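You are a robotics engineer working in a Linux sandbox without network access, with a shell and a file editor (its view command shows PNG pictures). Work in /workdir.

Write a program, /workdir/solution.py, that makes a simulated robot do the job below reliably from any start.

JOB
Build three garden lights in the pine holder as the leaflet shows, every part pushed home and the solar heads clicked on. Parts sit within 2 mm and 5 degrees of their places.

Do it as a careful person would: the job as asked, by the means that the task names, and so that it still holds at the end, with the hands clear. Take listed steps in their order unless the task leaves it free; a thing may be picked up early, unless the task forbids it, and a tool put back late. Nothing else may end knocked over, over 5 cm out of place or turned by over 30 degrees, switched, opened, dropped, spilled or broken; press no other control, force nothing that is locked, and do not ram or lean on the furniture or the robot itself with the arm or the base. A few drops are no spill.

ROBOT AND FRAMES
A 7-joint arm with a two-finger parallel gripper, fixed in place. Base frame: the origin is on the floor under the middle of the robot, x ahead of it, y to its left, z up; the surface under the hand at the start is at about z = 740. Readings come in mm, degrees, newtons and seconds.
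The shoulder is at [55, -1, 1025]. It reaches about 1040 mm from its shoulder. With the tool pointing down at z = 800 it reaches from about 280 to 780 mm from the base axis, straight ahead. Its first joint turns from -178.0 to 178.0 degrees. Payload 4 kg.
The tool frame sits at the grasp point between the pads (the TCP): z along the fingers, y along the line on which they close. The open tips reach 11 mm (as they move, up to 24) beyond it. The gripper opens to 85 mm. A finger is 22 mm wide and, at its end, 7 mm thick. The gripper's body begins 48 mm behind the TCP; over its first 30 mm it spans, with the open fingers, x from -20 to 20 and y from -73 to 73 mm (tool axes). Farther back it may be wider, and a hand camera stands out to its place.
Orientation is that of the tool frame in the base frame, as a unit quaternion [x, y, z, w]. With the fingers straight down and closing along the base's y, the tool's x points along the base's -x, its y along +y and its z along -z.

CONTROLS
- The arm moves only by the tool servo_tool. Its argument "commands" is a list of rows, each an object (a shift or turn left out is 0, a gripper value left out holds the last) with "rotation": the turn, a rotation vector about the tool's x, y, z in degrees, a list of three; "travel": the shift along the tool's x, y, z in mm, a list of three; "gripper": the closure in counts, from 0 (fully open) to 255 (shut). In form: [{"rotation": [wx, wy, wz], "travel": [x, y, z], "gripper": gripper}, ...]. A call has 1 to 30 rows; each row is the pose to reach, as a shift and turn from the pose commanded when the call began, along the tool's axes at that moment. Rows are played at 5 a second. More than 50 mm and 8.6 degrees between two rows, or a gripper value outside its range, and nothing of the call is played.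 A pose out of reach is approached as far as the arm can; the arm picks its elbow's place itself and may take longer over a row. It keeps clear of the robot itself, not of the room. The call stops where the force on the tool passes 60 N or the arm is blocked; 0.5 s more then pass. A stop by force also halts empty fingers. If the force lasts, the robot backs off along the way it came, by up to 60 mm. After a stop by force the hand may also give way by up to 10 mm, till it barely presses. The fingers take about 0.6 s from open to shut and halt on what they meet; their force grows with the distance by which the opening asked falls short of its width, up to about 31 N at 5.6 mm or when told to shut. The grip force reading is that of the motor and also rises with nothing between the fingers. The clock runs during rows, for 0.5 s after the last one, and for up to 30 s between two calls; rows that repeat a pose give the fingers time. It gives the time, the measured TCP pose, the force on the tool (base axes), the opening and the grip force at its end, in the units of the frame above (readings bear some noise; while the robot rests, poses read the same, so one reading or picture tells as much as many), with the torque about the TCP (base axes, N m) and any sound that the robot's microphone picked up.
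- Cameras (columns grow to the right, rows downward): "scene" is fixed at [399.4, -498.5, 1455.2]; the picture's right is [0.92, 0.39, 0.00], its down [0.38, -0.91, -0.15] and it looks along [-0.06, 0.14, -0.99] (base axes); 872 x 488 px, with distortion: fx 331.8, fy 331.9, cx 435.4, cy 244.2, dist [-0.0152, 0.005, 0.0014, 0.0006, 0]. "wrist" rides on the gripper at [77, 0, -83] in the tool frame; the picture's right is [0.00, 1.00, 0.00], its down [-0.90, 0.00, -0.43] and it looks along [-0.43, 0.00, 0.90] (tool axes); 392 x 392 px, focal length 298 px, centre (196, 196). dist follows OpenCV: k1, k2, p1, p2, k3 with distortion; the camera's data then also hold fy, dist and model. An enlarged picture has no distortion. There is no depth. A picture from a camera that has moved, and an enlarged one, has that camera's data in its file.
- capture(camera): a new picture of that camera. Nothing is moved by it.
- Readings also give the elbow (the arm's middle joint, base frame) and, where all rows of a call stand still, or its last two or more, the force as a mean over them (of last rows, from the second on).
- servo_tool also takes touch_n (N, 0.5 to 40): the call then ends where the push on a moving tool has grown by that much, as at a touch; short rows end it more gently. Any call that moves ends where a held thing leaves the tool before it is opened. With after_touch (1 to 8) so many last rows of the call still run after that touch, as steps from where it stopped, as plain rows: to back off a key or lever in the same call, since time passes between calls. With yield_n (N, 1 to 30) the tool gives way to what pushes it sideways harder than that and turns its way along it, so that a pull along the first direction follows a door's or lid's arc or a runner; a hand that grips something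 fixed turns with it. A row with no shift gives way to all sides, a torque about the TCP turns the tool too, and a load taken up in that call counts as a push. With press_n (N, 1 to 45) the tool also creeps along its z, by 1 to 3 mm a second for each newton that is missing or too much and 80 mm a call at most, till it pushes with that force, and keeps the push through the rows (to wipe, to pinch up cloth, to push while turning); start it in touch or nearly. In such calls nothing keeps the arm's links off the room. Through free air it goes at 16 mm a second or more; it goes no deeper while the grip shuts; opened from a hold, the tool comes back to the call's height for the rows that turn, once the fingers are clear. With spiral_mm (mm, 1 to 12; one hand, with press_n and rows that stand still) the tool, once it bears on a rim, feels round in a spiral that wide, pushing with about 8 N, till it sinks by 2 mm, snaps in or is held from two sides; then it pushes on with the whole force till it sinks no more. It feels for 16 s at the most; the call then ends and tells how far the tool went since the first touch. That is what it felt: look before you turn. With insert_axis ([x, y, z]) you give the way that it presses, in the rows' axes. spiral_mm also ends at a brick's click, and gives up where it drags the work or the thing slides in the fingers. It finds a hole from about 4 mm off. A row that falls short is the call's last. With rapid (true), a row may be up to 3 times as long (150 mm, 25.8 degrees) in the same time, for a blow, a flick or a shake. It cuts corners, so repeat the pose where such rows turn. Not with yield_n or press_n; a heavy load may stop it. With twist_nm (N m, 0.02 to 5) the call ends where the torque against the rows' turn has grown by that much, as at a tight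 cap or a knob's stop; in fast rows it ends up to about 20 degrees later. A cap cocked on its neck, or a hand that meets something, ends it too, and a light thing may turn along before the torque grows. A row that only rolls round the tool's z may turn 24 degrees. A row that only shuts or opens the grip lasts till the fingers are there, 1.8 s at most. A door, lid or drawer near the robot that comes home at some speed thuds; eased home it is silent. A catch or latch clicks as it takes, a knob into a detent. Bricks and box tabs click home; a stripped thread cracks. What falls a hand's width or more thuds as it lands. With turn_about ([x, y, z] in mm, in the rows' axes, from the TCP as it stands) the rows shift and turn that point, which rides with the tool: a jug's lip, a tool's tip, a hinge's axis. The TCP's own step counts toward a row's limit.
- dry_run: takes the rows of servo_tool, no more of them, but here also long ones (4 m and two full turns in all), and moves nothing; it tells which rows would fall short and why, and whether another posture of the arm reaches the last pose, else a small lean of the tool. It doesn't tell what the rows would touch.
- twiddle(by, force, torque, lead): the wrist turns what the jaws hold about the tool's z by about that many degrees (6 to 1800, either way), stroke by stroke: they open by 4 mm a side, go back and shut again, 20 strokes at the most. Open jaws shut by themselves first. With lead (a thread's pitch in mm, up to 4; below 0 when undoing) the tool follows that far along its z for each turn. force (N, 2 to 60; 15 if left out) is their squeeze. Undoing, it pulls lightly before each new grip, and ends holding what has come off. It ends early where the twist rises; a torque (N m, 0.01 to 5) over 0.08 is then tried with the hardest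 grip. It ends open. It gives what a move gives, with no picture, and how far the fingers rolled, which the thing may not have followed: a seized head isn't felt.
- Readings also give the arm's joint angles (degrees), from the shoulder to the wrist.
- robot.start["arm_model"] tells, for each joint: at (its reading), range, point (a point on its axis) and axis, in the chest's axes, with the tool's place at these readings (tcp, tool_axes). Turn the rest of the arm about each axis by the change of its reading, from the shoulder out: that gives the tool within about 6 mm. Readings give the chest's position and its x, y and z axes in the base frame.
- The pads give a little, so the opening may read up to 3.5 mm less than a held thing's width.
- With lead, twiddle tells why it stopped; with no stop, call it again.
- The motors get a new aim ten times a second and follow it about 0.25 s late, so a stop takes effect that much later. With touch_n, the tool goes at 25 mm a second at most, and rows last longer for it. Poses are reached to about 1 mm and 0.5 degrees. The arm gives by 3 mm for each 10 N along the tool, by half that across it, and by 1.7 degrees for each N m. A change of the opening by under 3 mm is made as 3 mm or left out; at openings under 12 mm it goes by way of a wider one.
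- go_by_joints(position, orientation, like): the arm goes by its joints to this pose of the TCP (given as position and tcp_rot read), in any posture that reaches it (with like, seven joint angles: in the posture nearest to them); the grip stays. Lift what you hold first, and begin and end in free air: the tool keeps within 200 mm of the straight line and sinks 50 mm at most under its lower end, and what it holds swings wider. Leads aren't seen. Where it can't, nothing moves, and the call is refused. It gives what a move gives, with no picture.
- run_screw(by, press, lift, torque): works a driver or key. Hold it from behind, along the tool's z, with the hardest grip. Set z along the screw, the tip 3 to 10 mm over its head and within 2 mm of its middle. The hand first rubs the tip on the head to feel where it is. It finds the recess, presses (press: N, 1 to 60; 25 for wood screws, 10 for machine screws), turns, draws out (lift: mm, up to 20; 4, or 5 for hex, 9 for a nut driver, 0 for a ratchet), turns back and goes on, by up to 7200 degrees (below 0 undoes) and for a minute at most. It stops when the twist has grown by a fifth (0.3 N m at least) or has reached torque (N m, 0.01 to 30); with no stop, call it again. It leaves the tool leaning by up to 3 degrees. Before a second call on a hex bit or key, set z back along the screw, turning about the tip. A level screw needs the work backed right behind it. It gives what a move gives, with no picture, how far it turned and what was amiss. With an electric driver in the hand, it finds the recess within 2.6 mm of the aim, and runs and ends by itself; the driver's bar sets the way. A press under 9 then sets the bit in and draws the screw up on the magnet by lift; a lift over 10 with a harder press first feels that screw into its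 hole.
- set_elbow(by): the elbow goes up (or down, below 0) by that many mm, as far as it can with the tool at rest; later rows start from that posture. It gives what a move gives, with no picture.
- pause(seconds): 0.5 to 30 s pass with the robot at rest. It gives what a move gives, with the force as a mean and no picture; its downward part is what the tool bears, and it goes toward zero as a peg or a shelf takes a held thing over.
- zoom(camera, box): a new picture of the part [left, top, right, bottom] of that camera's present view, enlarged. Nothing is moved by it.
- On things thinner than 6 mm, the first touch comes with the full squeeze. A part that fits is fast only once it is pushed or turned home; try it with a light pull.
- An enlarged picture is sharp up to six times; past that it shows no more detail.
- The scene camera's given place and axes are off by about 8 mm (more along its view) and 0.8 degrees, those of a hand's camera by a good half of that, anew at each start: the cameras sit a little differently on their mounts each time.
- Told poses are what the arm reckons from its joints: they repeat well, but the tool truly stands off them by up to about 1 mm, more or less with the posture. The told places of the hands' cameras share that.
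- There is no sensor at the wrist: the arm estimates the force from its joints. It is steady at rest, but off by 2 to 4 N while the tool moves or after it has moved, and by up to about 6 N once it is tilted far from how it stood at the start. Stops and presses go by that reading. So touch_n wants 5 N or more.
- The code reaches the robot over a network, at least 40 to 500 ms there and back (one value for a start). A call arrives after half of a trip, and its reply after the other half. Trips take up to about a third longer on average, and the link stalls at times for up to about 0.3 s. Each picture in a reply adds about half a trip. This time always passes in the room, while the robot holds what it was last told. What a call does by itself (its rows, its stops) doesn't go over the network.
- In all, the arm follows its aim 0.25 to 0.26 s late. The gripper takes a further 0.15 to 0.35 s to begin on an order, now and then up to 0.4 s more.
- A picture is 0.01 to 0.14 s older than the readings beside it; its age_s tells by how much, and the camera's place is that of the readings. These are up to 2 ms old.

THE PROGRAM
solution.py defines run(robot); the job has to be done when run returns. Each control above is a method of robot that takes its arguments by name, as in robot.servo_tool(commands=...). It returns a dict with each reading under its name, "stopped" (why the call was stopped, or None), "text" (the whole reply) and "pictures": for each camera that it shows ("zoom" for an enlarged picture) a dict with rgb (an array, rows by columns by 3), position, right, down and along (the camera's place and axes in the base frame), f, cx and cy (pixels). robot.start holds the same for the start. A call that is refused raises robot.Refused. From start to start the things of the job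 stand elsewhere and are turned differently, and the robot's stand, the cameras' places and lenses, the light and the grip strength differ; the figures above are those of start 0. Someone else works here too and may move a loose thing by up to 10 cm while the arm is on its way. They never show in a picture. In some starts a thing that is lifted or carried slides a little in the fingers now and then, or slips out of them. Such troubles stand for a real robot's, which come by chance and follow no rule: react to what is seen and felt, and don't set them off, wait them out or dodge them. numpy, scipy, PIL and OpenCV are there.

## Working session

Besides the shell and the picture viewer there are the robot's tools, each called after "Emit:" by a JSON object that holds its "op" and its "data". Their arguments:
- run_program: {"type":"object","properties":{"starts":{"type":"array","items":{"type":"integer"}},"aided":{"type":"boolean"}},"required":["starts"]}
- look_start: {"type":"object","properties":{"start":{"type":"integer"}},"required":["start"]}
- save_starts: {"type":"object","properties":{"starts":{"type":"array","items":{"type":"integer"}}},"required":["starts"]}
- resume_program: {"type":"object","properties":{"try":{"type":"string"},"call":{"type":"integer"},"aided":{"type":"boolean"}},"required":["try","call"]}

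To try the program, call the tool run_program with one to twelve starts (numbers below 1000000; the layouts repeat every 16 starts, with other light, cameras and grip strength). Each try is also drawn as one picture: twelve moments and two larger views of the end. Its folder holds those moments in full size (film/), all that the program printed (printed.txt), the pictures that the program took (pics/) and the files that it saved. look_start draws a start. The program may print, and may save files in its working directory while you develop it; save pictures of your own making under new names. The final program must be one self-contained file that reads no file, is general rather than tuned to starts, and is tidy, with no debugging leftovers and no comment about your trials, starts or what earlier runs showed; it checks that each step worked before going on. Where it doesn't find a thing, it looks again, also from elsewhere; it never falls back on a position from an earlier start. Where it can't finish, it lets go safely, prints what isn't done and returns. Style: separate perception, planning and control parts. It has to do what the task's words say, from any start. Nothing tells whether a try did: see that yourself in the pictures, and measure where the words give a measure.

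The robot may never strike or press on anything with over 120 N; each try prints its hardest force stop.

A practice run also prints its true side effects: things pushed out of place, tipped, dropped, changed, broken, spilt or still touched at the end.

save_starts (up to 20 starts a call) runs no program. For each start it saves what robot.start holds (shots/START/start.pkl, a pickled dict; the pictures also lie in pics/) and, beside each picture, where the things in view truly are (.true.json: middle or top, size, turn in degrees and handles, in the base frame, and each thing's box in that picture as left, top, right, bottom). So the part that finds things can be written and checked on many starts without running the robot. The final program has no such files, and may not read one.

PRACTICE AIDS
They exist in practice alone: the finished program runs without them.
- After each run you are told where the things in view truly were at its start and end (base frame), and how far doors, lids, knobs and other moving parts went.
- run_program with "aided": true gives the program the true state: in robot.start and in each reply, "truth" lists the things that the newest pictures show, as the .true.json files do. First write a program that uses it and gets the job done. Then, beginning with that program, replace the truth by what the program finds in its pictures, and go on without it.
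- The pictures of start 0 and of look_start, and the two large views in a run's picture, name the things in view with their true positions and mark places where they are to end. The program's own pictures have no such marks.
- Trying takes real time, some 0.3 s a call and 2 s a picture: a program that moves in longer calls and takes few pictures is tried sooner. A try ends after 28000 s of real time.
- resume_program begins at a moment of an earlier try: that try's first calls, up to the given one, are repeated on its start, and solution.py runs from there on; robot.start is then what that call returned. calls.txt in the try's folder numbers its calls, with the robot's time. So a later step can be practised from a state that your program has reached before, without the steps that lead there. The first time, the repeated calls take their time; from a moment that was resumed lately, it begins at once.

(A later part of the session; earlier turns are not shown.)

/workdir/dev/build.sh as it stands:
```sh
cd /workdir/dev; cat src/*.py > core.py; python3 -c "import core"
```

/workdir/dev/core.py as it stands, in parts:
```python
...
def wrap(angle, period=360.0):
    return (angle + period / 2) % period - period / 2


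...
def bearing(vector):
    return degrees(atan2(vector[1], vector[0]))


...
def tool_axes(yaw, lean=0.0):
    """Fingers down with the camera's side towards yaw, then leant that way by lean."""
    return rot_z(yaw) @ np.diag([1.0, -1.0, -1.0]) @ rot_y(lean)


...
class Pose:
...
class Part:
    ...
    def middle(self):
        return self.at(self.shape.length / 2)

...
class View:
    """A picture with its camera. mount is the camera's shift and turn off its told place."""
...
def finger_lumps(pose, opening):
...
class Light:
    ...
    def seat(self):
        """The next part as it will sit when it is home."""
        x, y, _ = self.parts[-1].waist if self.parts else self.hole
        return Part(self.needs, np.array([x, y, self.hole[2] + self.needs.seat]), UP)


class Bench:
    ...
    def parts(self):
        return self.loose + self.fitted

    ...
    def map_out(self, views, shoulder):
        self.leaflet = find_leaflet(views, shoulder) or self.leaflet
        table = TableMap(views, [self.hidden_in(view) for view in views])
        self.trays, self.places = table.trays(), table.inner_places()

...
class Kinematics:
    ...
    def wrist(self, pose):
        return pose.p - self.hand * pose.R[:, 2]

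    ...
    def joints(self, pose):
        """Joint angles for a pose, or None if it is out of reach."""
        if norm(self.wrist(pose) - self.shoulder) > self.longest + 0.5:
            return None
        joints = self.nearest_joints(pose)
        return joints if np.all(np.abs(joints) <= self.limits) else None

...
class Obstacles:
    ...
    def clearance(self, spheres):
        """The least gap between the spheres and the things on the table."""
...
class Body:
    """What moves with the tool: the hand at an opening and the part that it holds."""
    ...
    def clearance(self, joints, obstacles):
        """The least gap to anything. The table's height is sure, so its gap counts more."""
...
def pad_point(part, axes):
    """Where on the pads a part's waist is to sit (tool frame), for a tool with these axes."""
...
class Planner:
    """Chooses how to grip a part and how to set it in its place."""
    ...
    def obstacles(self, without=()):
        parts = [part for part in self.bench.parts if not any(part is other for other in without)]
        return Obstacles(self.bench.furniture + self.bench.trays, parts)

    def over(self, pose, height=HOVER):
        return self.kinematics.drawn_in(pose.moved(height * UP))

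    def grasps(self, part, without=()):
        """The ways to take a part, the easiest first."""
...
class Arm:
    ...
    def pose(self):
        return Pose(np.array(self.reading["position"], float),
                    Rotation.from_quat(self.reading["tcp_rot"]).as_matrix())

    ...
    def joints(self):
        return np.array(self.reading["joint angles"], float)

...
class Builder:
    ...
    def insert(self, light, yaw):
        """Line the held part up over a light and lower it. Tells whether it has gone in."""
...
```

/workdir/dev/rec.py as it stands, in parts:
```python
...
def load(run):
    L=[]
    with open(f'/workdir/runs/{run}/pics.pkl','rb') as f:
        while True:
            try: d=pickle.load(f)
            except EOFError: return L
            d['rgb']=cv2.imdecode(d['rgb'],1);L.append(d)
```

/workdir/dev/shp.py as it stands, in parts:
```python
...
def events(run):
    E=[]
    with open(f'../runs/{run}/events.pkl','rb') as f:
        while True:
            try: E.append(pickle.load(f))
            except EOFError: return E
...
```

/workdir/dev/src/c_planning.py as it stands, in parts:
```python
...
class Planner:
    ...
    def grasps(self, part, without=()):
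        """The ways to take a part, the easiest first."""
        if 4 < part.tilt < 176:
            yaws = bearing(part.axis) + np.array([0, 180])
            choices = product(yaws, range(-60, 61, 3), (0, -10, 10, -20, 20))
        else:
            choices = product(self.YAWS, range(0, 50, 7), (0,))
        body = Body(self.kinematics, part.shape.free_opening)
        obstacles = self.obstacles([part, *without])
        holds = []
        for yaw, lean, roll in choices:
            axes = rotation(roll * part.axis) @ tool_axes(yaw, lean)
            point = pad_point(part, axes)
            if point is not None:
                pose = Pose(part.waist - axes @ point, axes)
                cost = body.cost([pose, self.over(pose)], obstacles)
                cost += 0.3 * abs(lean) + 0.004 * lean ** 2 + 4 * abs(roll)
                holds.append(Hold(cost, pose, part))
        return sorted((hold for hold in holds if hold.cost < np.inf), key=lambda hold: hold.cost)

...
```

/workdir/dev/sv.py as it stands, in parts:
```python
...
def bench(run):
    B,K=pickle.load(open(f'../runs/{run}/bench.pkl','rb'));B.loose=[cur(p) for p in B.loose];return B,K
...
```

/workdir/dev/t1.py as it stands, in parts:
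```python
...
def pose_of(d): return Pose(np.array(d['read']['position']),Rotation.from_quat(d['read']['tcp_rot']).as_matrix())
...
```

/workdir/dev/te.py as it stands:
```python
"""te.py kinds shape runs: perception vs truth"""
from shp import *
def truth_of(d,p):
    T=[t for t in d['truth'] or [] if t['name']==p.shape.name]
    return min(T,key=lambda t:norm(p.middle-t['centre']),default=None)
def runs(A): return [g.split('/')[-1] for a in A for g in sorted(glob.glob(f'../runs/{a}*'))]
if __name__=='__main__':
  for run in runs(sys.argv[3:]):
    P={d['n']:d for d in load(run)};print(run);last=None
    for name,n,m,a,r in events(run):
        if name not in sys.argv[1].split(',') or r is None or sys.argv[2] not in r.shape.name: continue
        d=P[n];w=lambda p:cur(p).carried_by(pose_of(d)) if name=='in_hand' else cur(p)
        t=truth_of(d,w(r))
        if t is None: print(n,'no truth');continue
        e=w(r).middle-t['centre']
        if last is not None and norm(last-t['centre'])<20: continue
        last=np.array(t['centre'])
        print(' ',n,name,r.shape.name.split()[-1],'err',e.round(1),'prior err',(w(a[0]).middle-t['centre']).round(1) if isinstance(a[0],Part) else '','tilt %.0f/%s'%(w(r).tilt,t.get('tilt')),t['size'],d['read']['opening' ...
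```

View /workdir/start0/pics/000_scene.png

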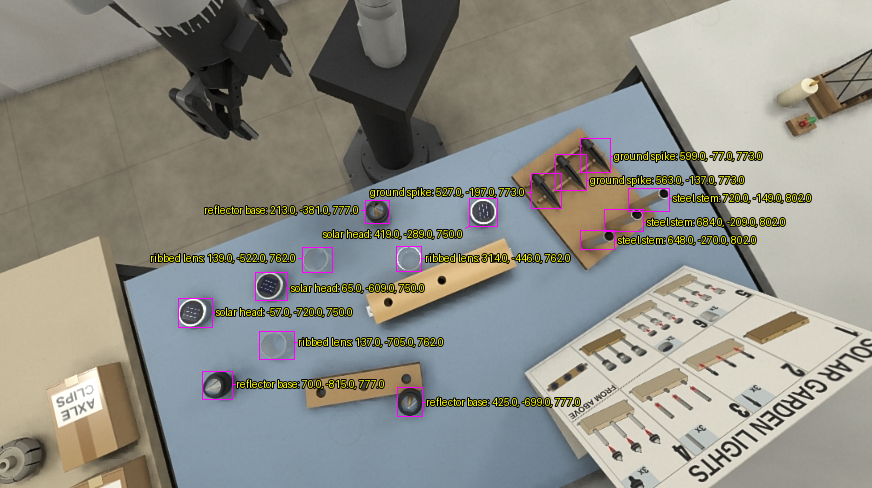

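```bash
cd /workdir/dev; cat sv.py; cat t3.py; cat rec.py; cat sm.sh lg.sh; ls ..; ls ../runs 2>/dev/null | tail -40; nproc; free -g
```

```text
"""survey results vs truth"""
from te import *
def bench(run):
    B,K=pickle.load(open(f'../runs/{run}/bench.pkl','rb'));B.loose=[cur(p) for p in B.loose];return B,K
if __name__=='__main__':
  for run in runs(sys.argv[1:]):
    B,K=bench(run);T={}
    for d in load(run):
        for t in d['truth'] or []:
            if t['name'] in SH: T[t['name'],tuple(np.round(np.array(t['centre'])/1))]=t
    miss=[k for k in T if not any(p.shape.name==k[0] and norm(p.middle-k[1])<3 for p in B.loose)]
    extra=[(p.shape.name,p.middle,p.tilt) for p in B.loose if not any(p.shape.name==k[0] and norm(p.middle-k[1])<3 for k in T)]
    print(run,len(B.loose),miss,extra,[(2*t.half[:2]).round().astype(int).tolist() for t in B.trays],len(B.leaflet),len(B.places))
from t1 import *
import json,dbg
cal=pickle.load(open('/tmp/cal.pkl','rb'))
def parts(TR,sh):
    P=[]
    for t in [t for t in TR if t['name'] in SH]:
        s=SH[t['name']];c=np.array(t['centre']);ax=UP
        if s is SPIKE:
            ax=heading(t['yaw']-90)
            if ax@(c-sh)>0: ax=-ax
        elif t['tilt']>20: ax=rot_z(t['yaw']+90)@rot_y(t['tilt'])@UP
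        P.append(Part(s,c-ax*s.length/2,ax))
    return P
if __name__=='__main__':
  for run in ['009_start8','009_start15']:
    m,h,sh=cal[run];s=int(run.split('start')[1]);K=Kinematics(pickle.load(open(f'../shots/{s}/start.pkl','rb')));L=load(run)
    S=[View(dict(fix(d),fingers=finger_lumps(pose_of(d),85.3)),m) for d in L if d['tag']=='survey']
    B=Bench(h);B.map_out(S,sh);B.loose=parts(max((d['truth'] for d in L),key=lambda T:sum(t['name'] in SH for t in T)),sh);P=Planner(K,B)
    for shape in STEPS:
        for light in B.lights:
            t=time.time();G=[P.grasp(p,light) for p in B.loose if p.shape is shape]
            g=min((g for g in G if g),key=lambda g:g.cost);B.forget(g.part);se=P.seating(g.held,light)
            print(dbg.fmt(g),K.joints(g.pose).round()[3:],dbg.fmt(se.pose),round(se.cost,0),K.nearest_joints(se.pose).round()[3:],sum(g is None for g in G),round(time.time()-t,1))
            light.parts.append(light.seat())
"""dev proxy: logs calls, keeps pictures with truth"""
import pickle,time,numpy as np,cv2
class Rec:
    def __init__(s,robot):
        s.r=robot;s.start=robot.start;s.Refused=robot.Refused;s.f=open('log.txt','w');s.n=0;s.last=robot.start;s.pf=open('pics.pkl','wb');s.t0=time.time();s.truth=robot.start.get('truth');s.tag=''
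    def say(s,*a): print(*a,file=s.f,flush=True)
    def __getattr__(s,name):
        def call(**k):
            s.n+=1
            kk={a:(len(b) if a=='commands' else np.round(b,2).tolist() if isinstance(b,(list,float)) else b) for a,b in k.items()}
            try: r=getattr(s.r,name)(**k)
            except s.r.Refused as e: s.say(f'#{s.n}',name,kk,'REFUSED',e);raise
            if 'position' in r:
                s.last=r
                ex={a:b for a,b in r.items() if a not in('text','truth','pictures','elbow','chest position','chest axes',"joints allow a turn about the tool's z of",'time_s','position','tcp_rot','ft_force','mean force','moment','opening','gripper_force','joint angles','stopped') and not a.startswith('stopped in')}
                s.say(f'#{s.n}',name[:6],*[f'{a[:5]}={b}' for a,b in kk.items() if a not in('position','orientation','like')],'t',r['time_s'],r['position'],'F',r['ft_force'],'o',r['opening'],'g',r['gripper_force'],'q',[int(round(x)) for x in r['joint angles']],(r['stopped'] or '')[:60],ex or '')
            for cam,c in r.get('pictures',{}).items():
                s.truth=r.get('truth');c['n']=s.n
                d=dict(c);d['rgb']=cv2.imencode('.png',c['rgb'])[1];d.update(n=s.n,cam=cam,tag=s.tag,truth=r.get('truth'),read={a:s.last[a] for a in('position','tcp_rot','opening','joint angles')})
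                pickle.dump(d,s.pf);s.pf.flush()
            return r
        return call
def load(run):
    L=[]
    with open(f'/workdir/runs/{run}/pics.pkl','rb') as f:
        while True:
            try: d=pickle.load(f)
            except EOFError: return L
            d['rgb']=cv2.imdecode(d['rgb'],1);L.append(d)
# sm.sh runprefix: summary of runs
for d in /workdir/runs/$1*/; do echo "== $(basename $d) parts $(grep -c 'on_light.*-> <' $d/log.txt) snaps $(grep -c snap $d/log.txt) $(grep END $d/log.txt)"; grep -n '!!\|>> push_home\|>> lay_over\|REFUSED\|thud\|Error\|out of reach' $d/log.txt | sed -E 's/<light[^>]*>//; s/ F \[.*q \[[^]]*\]//' | cut -c1-${2:-170}; done
# lg.sh run from to : condensed log
grep -v 'pause\|identify\|^>> choose' /workdir/runs/$1*/log.txt | sed -n "${2:-1},${3:-9999}p" | sed -E 's/<light[^>]*>//; s/servo_ comma=/r/; s/ t [0-9.]+ \[/ [/; s/ g [0-9.]+ q/ q/; s/(in_hand|locate) <[^>]*> ->/\1/; s/, /,/g; s/ +/ /g' | cut -c1-${4:-170}
dev
pics
runs
shots
solution.py
start0
002_start0
003_start0
004_start0
005_start0
006_start0
007_start0
008_start3
009_start10
009_start14
009_start15
009_start4
009_start8
010_start0
011_start0
012_start1
012_start10
013_start0
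013_start1
014_start1
014_start3
014_start7
014_start8
015_start16
015_start17
015_start18
015_start19
015_start20
015_start21
015_start22
015_start23
016_start24
016_start25
016_start26
016_start27
016_start28
016_start29
016_start30
016_start31
2
               total        used        free      shared  buff/cache   available
Mem:               3           0           3           0           0           3
Swap:              0           0           0
```

```bash
cd /workdir/dev; cat te.py | head -40; cat > ps.py <<'EOF'
"""offline: worst-case graspability of each part"""
from sv import *
import time,dbg
def benches():
    for run in runs(['015','016']):
        B,K=bench(run);n=int(run.split('start')[1])-16
        if n==1:
            L=load(run);T={}
            for d in L:
                for t in d['truth'] or []:
                    if t['name'] in SH: T[t['name'],tuple(np.round(np.array(t['centre'])))]=t
            B.loose=[p for p in B.loose if any(p.shape.name==k[0] and norm(p.middle-k[1])<3 for k in T)]
            for k in T:
                if not any(p.shape.name==k[0] and norm(p.middle-k[1])<3 for p in B.loose):
                    s=SH[k[0]];B.loose.append(Part(s,np.array(k[1])-UP*s.length/2,UP))
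            ev=pickle.load(open(f'../runs/{run}/events.pkl','rb'));m=ev[2]
            from t1 import fix,pose_of
            S=[View(dict(fix(d),fingers=finger_lumps(pose_of(d),85.3)),m) for d in L if d['cam']=='wrist'][:5]
            B.map_out(S,K.shoulder)
        yield n,B,K
def fill(B,levels):
    for l,k in zip(B.lights,levels):
        l.parts=[]
        for _ in range(k): l.parts.append(l.seat())
if __name__=='__main__':
  for n,B,K in benches():
    if len(sys.argv)>1 and str(n) not in sys.argv[1:]: continue
    P=Planner(K,B);out=[]
    for i,shape in enumerate(STEPS):
        for p in [p for p in B.loose if p.shape is shape]:
            cs=[]
            for lv in ((0,0,0),(i,i,i),(i+1,)*3):
                fill(B,lv);g=P.grasps(p);cs.append(round(g[0].cost) if g else 999)
            if max(cs)>35: out.append(f'{shape.name.split()[-1]}{((p.middle-B.holder.pose.p)@B.holder.pose.R)[:2].round().astype(int).tolist()} r{norm(p.middle[:2]-K.shoulder[:2]):.0f} t{p.tilt:.0f} {cs}')
    print(n,f'holder r{norm(B.holder.pose.p[:2]-K.shoulder[:2]):.0f} a{wrap(B.yaw-bearing(B.holder.pose.p-K.shoulder)):.0f}','; '.join(out),flush=True)
EOF
time python3 ps.py
```

```text
"""te.py kinds shape runs: perception vs truth"""
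from shp import *
def truth_of(d,p):
    T=[t for t in d['truth'] or [] if t['name']==p.shape.name]
    return min(T,key=lambda t:norm(p.middle-t['centre']),default=None)
def runs(A): return [g.split('/')[-1] for a in A for g in sorted(glob.glob(f'../runs/{a}*'))]
if __name__=='__main__':
  for run in runs(sys.argv[3:]):
    P={d['n']:d for d in load(run)};print(run);last=None
    for name,n,m,a,r in events(run):
        if name not in sys.argv[1].split(',') or r is None or sys.argv[2] not in r.shape.name: continue
        d=P[n];w=lambda p:cur(p).carried_by(pose_of(d)) if name=='in_hand' else cur(p)
        t=truth_of(d,w(r))
        if t is None: print(n,'no truth');continue
        e=w(r).middle-t['centre']
        if last is not None and norm(last-t['centre'])<20: continue
        last=np.array(t['centre'])
        print(' ',n,name,r.shape.name.split()[-1],'err',e.round(1),'prior err',(w(a[0]).middle-t['centre']).round(1) if isinstance(a[0],Part) else '','tilt %.0f/%s'%(w(r).tilt,t.get('tilt')),t['size'],d['read']['opening'])
0 holder r570 a99 base[-144, -190] r788 t0 [50, 55, 58]
1 holder r513 a-89 
2 holder r532 a106 
3 holder r563 a-86 
4 holder r564 a-89 head[5, 70] r634 t0 [1, 999, 999]
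5 holder r547 a95 base[-71, -59] r616 t0 [29, 30, 999]; lens[-41, 55] r499 t0 [22, 36, 40]
6 holder r564 a-94 
7 holder r629 a-77 base[136, 59] r728 t0 [6, 999, 999]
8 holder r564 a94 
9 holder r562 a89 head[-40, -73] r636 t0 [17, 31, 44]
10 holder r545 a90 
11 holder r517 a73 base[-32, -61] r568 t0 [21, 57, 999]
12 holder r495 a-90 base[-31, 75] r570 t0 [0, 14, 39]; base[119, 63] r570 t0 [13, 92, 999]
13 holder r532 a106 base[-80, 55] r509 t0 [23, 40, 40]
14 holder r513 a89 base[-139, -215] r739 t0 [49, 49, 49]; base[-2, 61] r451 t0 [7, 22, 49]
15 holder r517 a107 
real	1m38.100s
user	1m37.882s
sys	0m0.196s
```

```bash
cd /workdir/dev; python3 - <<'EOF'
import re
p='src/c_planning.py';s=open(p).read()
s=s.replace("choices = product(self.YAWS, range(0, 50, 7), (0,))","choices = product(self.YAWS, range(-21, 50, 7), (0,))")
open(p,'w').write(s)
p='ps.py';s=open(p).read()
s=s.replace("cs.append(round(g[0].cost) if g else 999)","cs.append(round(g[0].cost) if g else 999);gs.append(dbg.fmt(g[0].pose).split(']')[1] if g else '')").replace("cs=[]","cs=[];gs=[]\n            if min(norm((p.middle-l.hole)[:2]) for l in B.lights)>110: continue").replace("{cs}')","{cs} {gs[1:]}')").replace("max(cs)>35","max(cs)>15")
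open(p,'w').write(s)
EOF
sh build.sh; time python3 ps.py
```

```text
0 holder r570 a99 lens[-44, 68] r513 t0 [3, 21, 21] [' yaw150 lean-14>', ' yaw150 lean-14>']
1 holder r513 a-89 head[28, -72] r442 t0 [0, 20, 21] [' yaw60 lean35>', ' yaw60 lean35>']
2 holder r532 a106 
3 holder r563 a-86 
4 holder r564 a-89 lens[37, -69] r496 t0 [1, 19, 20] [' yaw45 lean35>', ' yaw45 lean42>']; head[5, 70] r634 t0 [1, 48, 48] [' yaw60 lean-14>', ' yaw60 lean-14>']
5 holder r547 a95 base[-71, -59] r616 t0 [12, 12, 24] [' yaw0 lean-14>', ' yaw0 lean-14>']; lens[-41, 55] r499 t0 [22, 36, 40] [' yaw0 lean35>', ' yaw0 lean42>']
6 holder r564 a-94 base[71, -58] r505 t0 [12, 23, 27] [' yaw45 lean28>', ' yaw45 lean35>']
7 holder r629 a-77 base[136, 59] r728 t0 [6, 999, 999] ['', '']
8 holder r564 a94 
9 holder r562 a89 head[-40, -73] r636 t0 [17, 18, 18] [' yaw-30 lean-14>', ' yaw-30 lean-14>']
10 holder r545 a90 head[-61, 78] r472 t0 [14, 30, 30] [' yaw15 lean42>', ' yaw15 lean42>']
11 holder r517 a73 
12 holder r495 a-90 
13 holder r532 a106 base[-80, 55] r509 t0 [23, 30, 30] [' yaw135 lean-21>', ' yaw135 lean-21>']
14 holder r513 a89 base[-2, 61] r451 t0 [7, 22, 49] [' yaw-45 lean35>', ' yaw-45 lean35>']
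15 holder r517 a107 base[-66, 82] r467 t0 [7, 16, 16] [' yaw15 lean7>', ' yaw-30 lean35>']; lens[-146, 63] r524 t0 [21, 21, 22] [' yaw-135 lean-14>', ' yaw-135 lean-21>']
real	0m17.978s
user	0m17.961s
sys	0m0.194s
```

```bash
cd /workdir/dev; cat > /tmp/a.py <<'EOF'
import sys; sys.path.insert(0,'/workdir/dev')
from ps import *
for n,B,K in benches():
    if n!=7: continue
    P=Planner(K,B);fill(B,(2,2,2))
    p=min((p for p in B.loose if p.shape is REFLECTOR),key=lambda p:min(norm((p.middle-l.hole)[:2]) for l in B.lights))
    print(p.middle,[l.hole for l in B.lights],K.shoulder,K.longest,K.hand)
    body=Body(K,p.shape.free_opening);ob=P.obstacles([p]);out=[]
    for yaw in range(0,360,5):
        for lean in range(-45,46,3):
            axes=tool_axes(yaw,lean);pose=Pose(p.waist-axes@pad_point(p,axes),axes)
            g=[]
            for q in (pose,P.over(pose)):
                j=K.joints(q);g.append(-99 if j is None else body.clearance(j,ob))
            out.append((round(min(g),1),yaw,lean,np.round(g,1).tolist(),round(norm(K.wrist(pose)-K.shoulder))))
    for o in sorted(out)[::-1][:12]: print(o)
    for l in B.leaflet: print(l.pose.p,l.half)
    break
EOF
python3 /tmp/a.py; ls ../shots/7/pics
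```

```text
[ 337.5 -672.7  777. ] [array([ 470. , -456.6,  815.5]), array([ 392.2, -534.3,  815.5]), array([ 314.3, -612. ,  815.5])] [  60.2   -0.1 1024.8] 728.2769305670927 309.50006462034867
(1.2, 140, -3, [1.2, 22.1], 716)
(-0.2, 260, 3, [-0.2, 20.6], 717)
(-0.2, 140, -6, [-0.2, 18.8], 702)
(-0.2, 80, -3, [-0.2, 20.6], 717)
(-0.8, 325, 3, [-0.8, 19.2], 717)
(-0.8, 320, 3, [-0.8, 21.4], 716)
(-0.8, 145, -3, [-0.8, 19.2], 717)
(-1.3, 85, -6, [-1.3, 20.3], 702)
(-1.8, 320, 6, [-1.8, 18.5], 702)
(-2.0, 260, 6, [-2.0, 17.9], 703)
(-2.0, 85, -3, [-2.0, 23.6], 716)
(-2.0, 80, -6, [-2.0, 17.9], 703)
[ 776.6 -563.8  872.3] [  4.  218.  152.5]
[ 828.8 -606.7  800. ] [ 65. 218.  60.]
000_scene.json
000_scene.png
000_scene.true.json
000_wrist.json
000_wrist.png
000_wrist.true.json
```

View /workdir/shots/7/pics/000_scene.png

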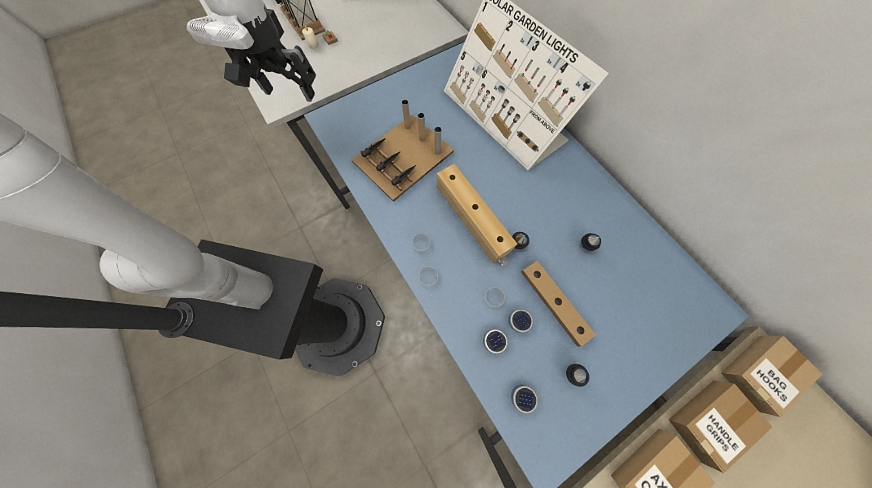

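```bash
cd /workdir/runs; grep -c REFUSED 01[3456]*/log.txt | grep -v ':0'; for r in 015_start17 015_start22; do grep -v 'identify\|pause' $r/log.txt | grep -B1 -A2 REFUSED | cut -c1-330; done; cat 015_start22/pics/000_scene.json | tr -d ' \n' | cut -c1-200
```

```text
014_start1/log.txt:3
014_start3/log.txt:2
014_start7/log.txt:2
014_start8/log.txt:2
015_start17/log.txt:4
015_start22/log.txt:2
#2 go_by_ t 6.2 [106.3, 477.9, 1170.0] F [-0.2, 0.7, 0.5] o 85.2 g 0.1 q [84, 12, 0, 72, 0, 81, 0]  
#3 go_by_joints {'position': [10.35, 537.71, 1170.0], 'like': [95.28, 9.69, 0.0, 80.63, -0.0, 59.68, 0.0], 'orientation': [0.65, 0.71, 0.17, -0.19]} REFUSED it found no way there; nothing moved
#4 servo_ comma=7 t 8.4 [10.2, 538.2, 1170.4] F [0.8, 0.6, -0.3] o 85.2 g 0.0 q [77, 11, -24, 79, 7, 61, -5]  
#7 go_by_ t 11.5 [252.0, 504.4, 1169.9] F [-0.3, 0.3, -1.7] o 85.2 g 0.1 q [66, 10, -3, 80, 1, 60, -1]  
--
#28 go_by_ t 54.7 [415.6, 406.7, 1169.8] F [-0.8, 1.3, -0.3] o 85.2 g 0.1 q [50, 10, 1, 81, 0, 60, 1]  
#29 go_by_joints {'position': [10.35, 537.71, 1170.0], 'like': [95.28, 9.69, 0.0, 80.63, -0.0, 59.68, 0.0], 'orientation': [0.65, 0.71, 0.17, -0.19]} REFUSED it found no way there; nothing moved
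#30 servo_ comma=16 t 58.7 [10.2, 537.7, 1170.5] F [-0.4, 0.8, -0.5] o 85.2 g 0.1 q [77, 11, -22, 80, 6, 60, -5]  
#49 go_by_ t 77.2 [251.8, 504.8, 1170.4] F [-0.1, -0.2, -0.4] o 85.2 g 0.1 q [67, 10, -2, 80, 0, 60, 0]  
--
#167 go_by_ t 169.5 [258.5, 524.1, 1169.6] F [0.1, 2.0, -0.8] o 85.2 g 0.0 q [67, 7, -2, 90, 0, 44, 0]  
#186 go_by_joints {'position': [8.51, 557.63, 1170.0], 'like': [95.28, 6.64, 0.0, 89.91, -0.0, 43.45, 0.0], 'orientation': [0.63, 0.69, 0.23, -0.25]} REFUSED it found no way there; nothing moved
#187 servo_ comma=11 t 185.0 [7.8, 557.1, 1169.6] F [0.5, -0.2, 0.4] o 85.2 g 0.0 q [73, 8, -26, 89, 7, 44, -6]  
#206 go_by_joints {'position': [20.46, 428.18, 1170.0], 'like': [95.28, 4.97, 0.0, 80.52, -0.0, 79.51, -0.0], 'orientation': [0.67, 0.73, 0.09, -0.1]} REFUSED it found no way there; nothing moved
#207 servo_ comma=7 t 230.9 [20.4, 427.9, 1170.5] F [0.8, -0.2, 0.6] o 85.2 g 0.1 q [58, 8, -44, 79, 7, 80, -6]  
#226 go_by_ t 250.4 [212.2, 401.8, 1169.5] F [-0.8, -0.2, -1.5] o 85.2 g 0.0 q [64, 5, -5, 80, 0, 80, 0]  
#2 go_by_ t 7.0 [145.4, 472.2, 1170.0] F [-0.2, 1.7, -1.3] o 85.1 g 0.0 q [78, 12, -2, 72, 0, 81, 0]  
#3 go_by_joints {'position': [32.01, 539.27, 1170.0], 'like': [92.97, 9.69, 0.0, 80.58, -0.0, 59.73, 0.0], 'orientation': [0.67, 0.7, 0.18, -0.19]} REFUSED it found no way there; nothing moved
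#4 servo_ comma=7 t 10.1 [31.0, 539.0, 1170.0] F [0.1, 1.8, -0.4] o 85.1 g 0.0 q [80, 10, -16, 80, 4, 60, -3]  
#7 go_by_ t 13.9 [255.7, 503.3, 1169.9] F [-0.8, 2.5, -0.5] o 85.1 g 0.0 q [66, 10, -3, 80, 0, 60, 0]  
--
#28 go_by_ t 63.3 [381.1, 434.2, 1170.3] F [-0.7, 2.5, -0.4] o 85.1 g 0.0 q [55, 10, 2, 81, 0, 60, 0]  
#29 go_by_joints {'position': [32.01, 539.27, 1170.0], 'like': [92.97, 9.69, 0.0, 80.58, -0.0, 59.73, 0.0], 'orientation': [0.67, 0.7, 0.18, -0.19]} REFUSED it found no way there; nothing moved
#30 servo_ comma=14 t 67.3 [31.7, 539.1, 1169.5] F [-1.0, 1.6, 0.9] o 85.1 g 0.0 q [79, 11, -18, 80, 6, 60, -4]  
#39 go_by_ t 83.0 [254.4, 503.4, 1169.9] F [0.3, 1.8, -0.7] o 85.1 g 0.0 q [66, 10, -3, 81, 1, 60, 0]  
{"position":[400.3,-490.6,1300.9],"right":[0.9995,-0.0328,0.0],"down":[-0.0145,-0.4426,-0.8966],"along":[0.0294,0.8961,-0.4429],"f":358.8,"cx":435.4,"cy":244.2,"fy":358.9,"dist":[-0.0152,0.005,0.0014,
```

```bash
cd /workdir/runs; for f in 01[3456]*/log.txt; do echo -n "$(dirname $f) "; grep 'go_by_ t' $f | sed -E 's/.* q \[(-?[0-9]+),.*/\1/' | sort -n | sed -n '1p;$p' | tr '\n' ' '; echo -n '| '; done; echo; grep -h REFUSED 014*/log.txt | sed -E "s/.*'like': (\[[^]]*\]).*REFUSED/\1/"; python3 - <<'EOF'
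import pickle
for s in (1,6,0):
    d=pickle.load(open(f'/workdir/shots/{s}/start.pkl','rb'));print(d['joint angles'],d['arm_model']['range'])
EOF
```

```text
013_start0 -84 -50 | 013_start1 45 61 | 014_start1 -9 107 | 014_start3 -95 3 | 014_start7 -94 -10 | 014_start8 -99 4 | 015_start16 -86 -3 | 015_start17 -9 84 | 015_start18 -100 0 | 015_start19 -80 0 | 015_start20 2 93 | 015_start21 -47 44 | 015_start22 -3 78 | 015_start23 -91 -12 | 016_start24 -94 -1 | 016_start25 -91 3 | 016_start26 -49 45 | 016_start27 -44 55 | 016_start28 -54 47 | 016_start29 -100 -4 | 016_start30 -87 9 | 016_start31 -45 40 | 
[23.08, 5.9, 0.0, 108.35, 87.75, -5.43, -57.81] it found no way there; nothing moved
[18.59, 12.32, 0.0, 100.38, 25.43, 27.04, 12.54] it found no way there; nothing moved
[14.09, 18.75, 0.0, 92.42, -36.89, 59.52, 82.89] it found no way there; nothing moved
[-39.98, 41.55, 0.0, 82.16, -59.51, 38.98, -2.92] it found no way there; nothing moved
[-79.73, 62.65, 0.0, 38.48, -37.31, 105.0, -56.51] it found no way there; nothing moved
[-41.9, 30.84, 0.0, 93.95, -74.16, 34.89, 9.41] it found no way there; nothing moved
[-71.3, 49.65, 0.0, 62.43, -47.55, 83.51, -66.22] it found no way there; nothing moved
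[-32.93, 39.32, 0.0, 84.72, -59.49, 44.11, 0.72] it found no way there; nothing moved
[-69.32, 64.23, 0.0, 37.48, -38.24, 109.24, -53.22] it found no way there; nothing moved
[57.0, 16.3, -2.0, 85.1, 0.6, 78.8, 121.1] [[-175.0, 175.0], [-126.0, 126.0], [-175.0, 175.0], [2.0, 145.0], [-175.0, 175.0], [-117.0, 117.0], [-175.0, 175.0]]
[40.6, 12.3, -6.0, 92.3, 1.3, 75.4, 133.3] [[-175.0, 175.0], [-126.0, 126.0], [-175.0, 175.0], [2.0, 145.0], [-175.0, 175.0], [-117.0, 117.0], [-175.0, 175.0]]
[-82.2, 7.1, 0.2, 91.1, 0.0, 81.7, -97.5] [[-175.0, 175.0], [-126.0, 126.0], [-175.0, 175.0], [2.0, 145.0], [-175.0, 175.0], [-117.0, 117.0], [-175.0, 175.0]]
```

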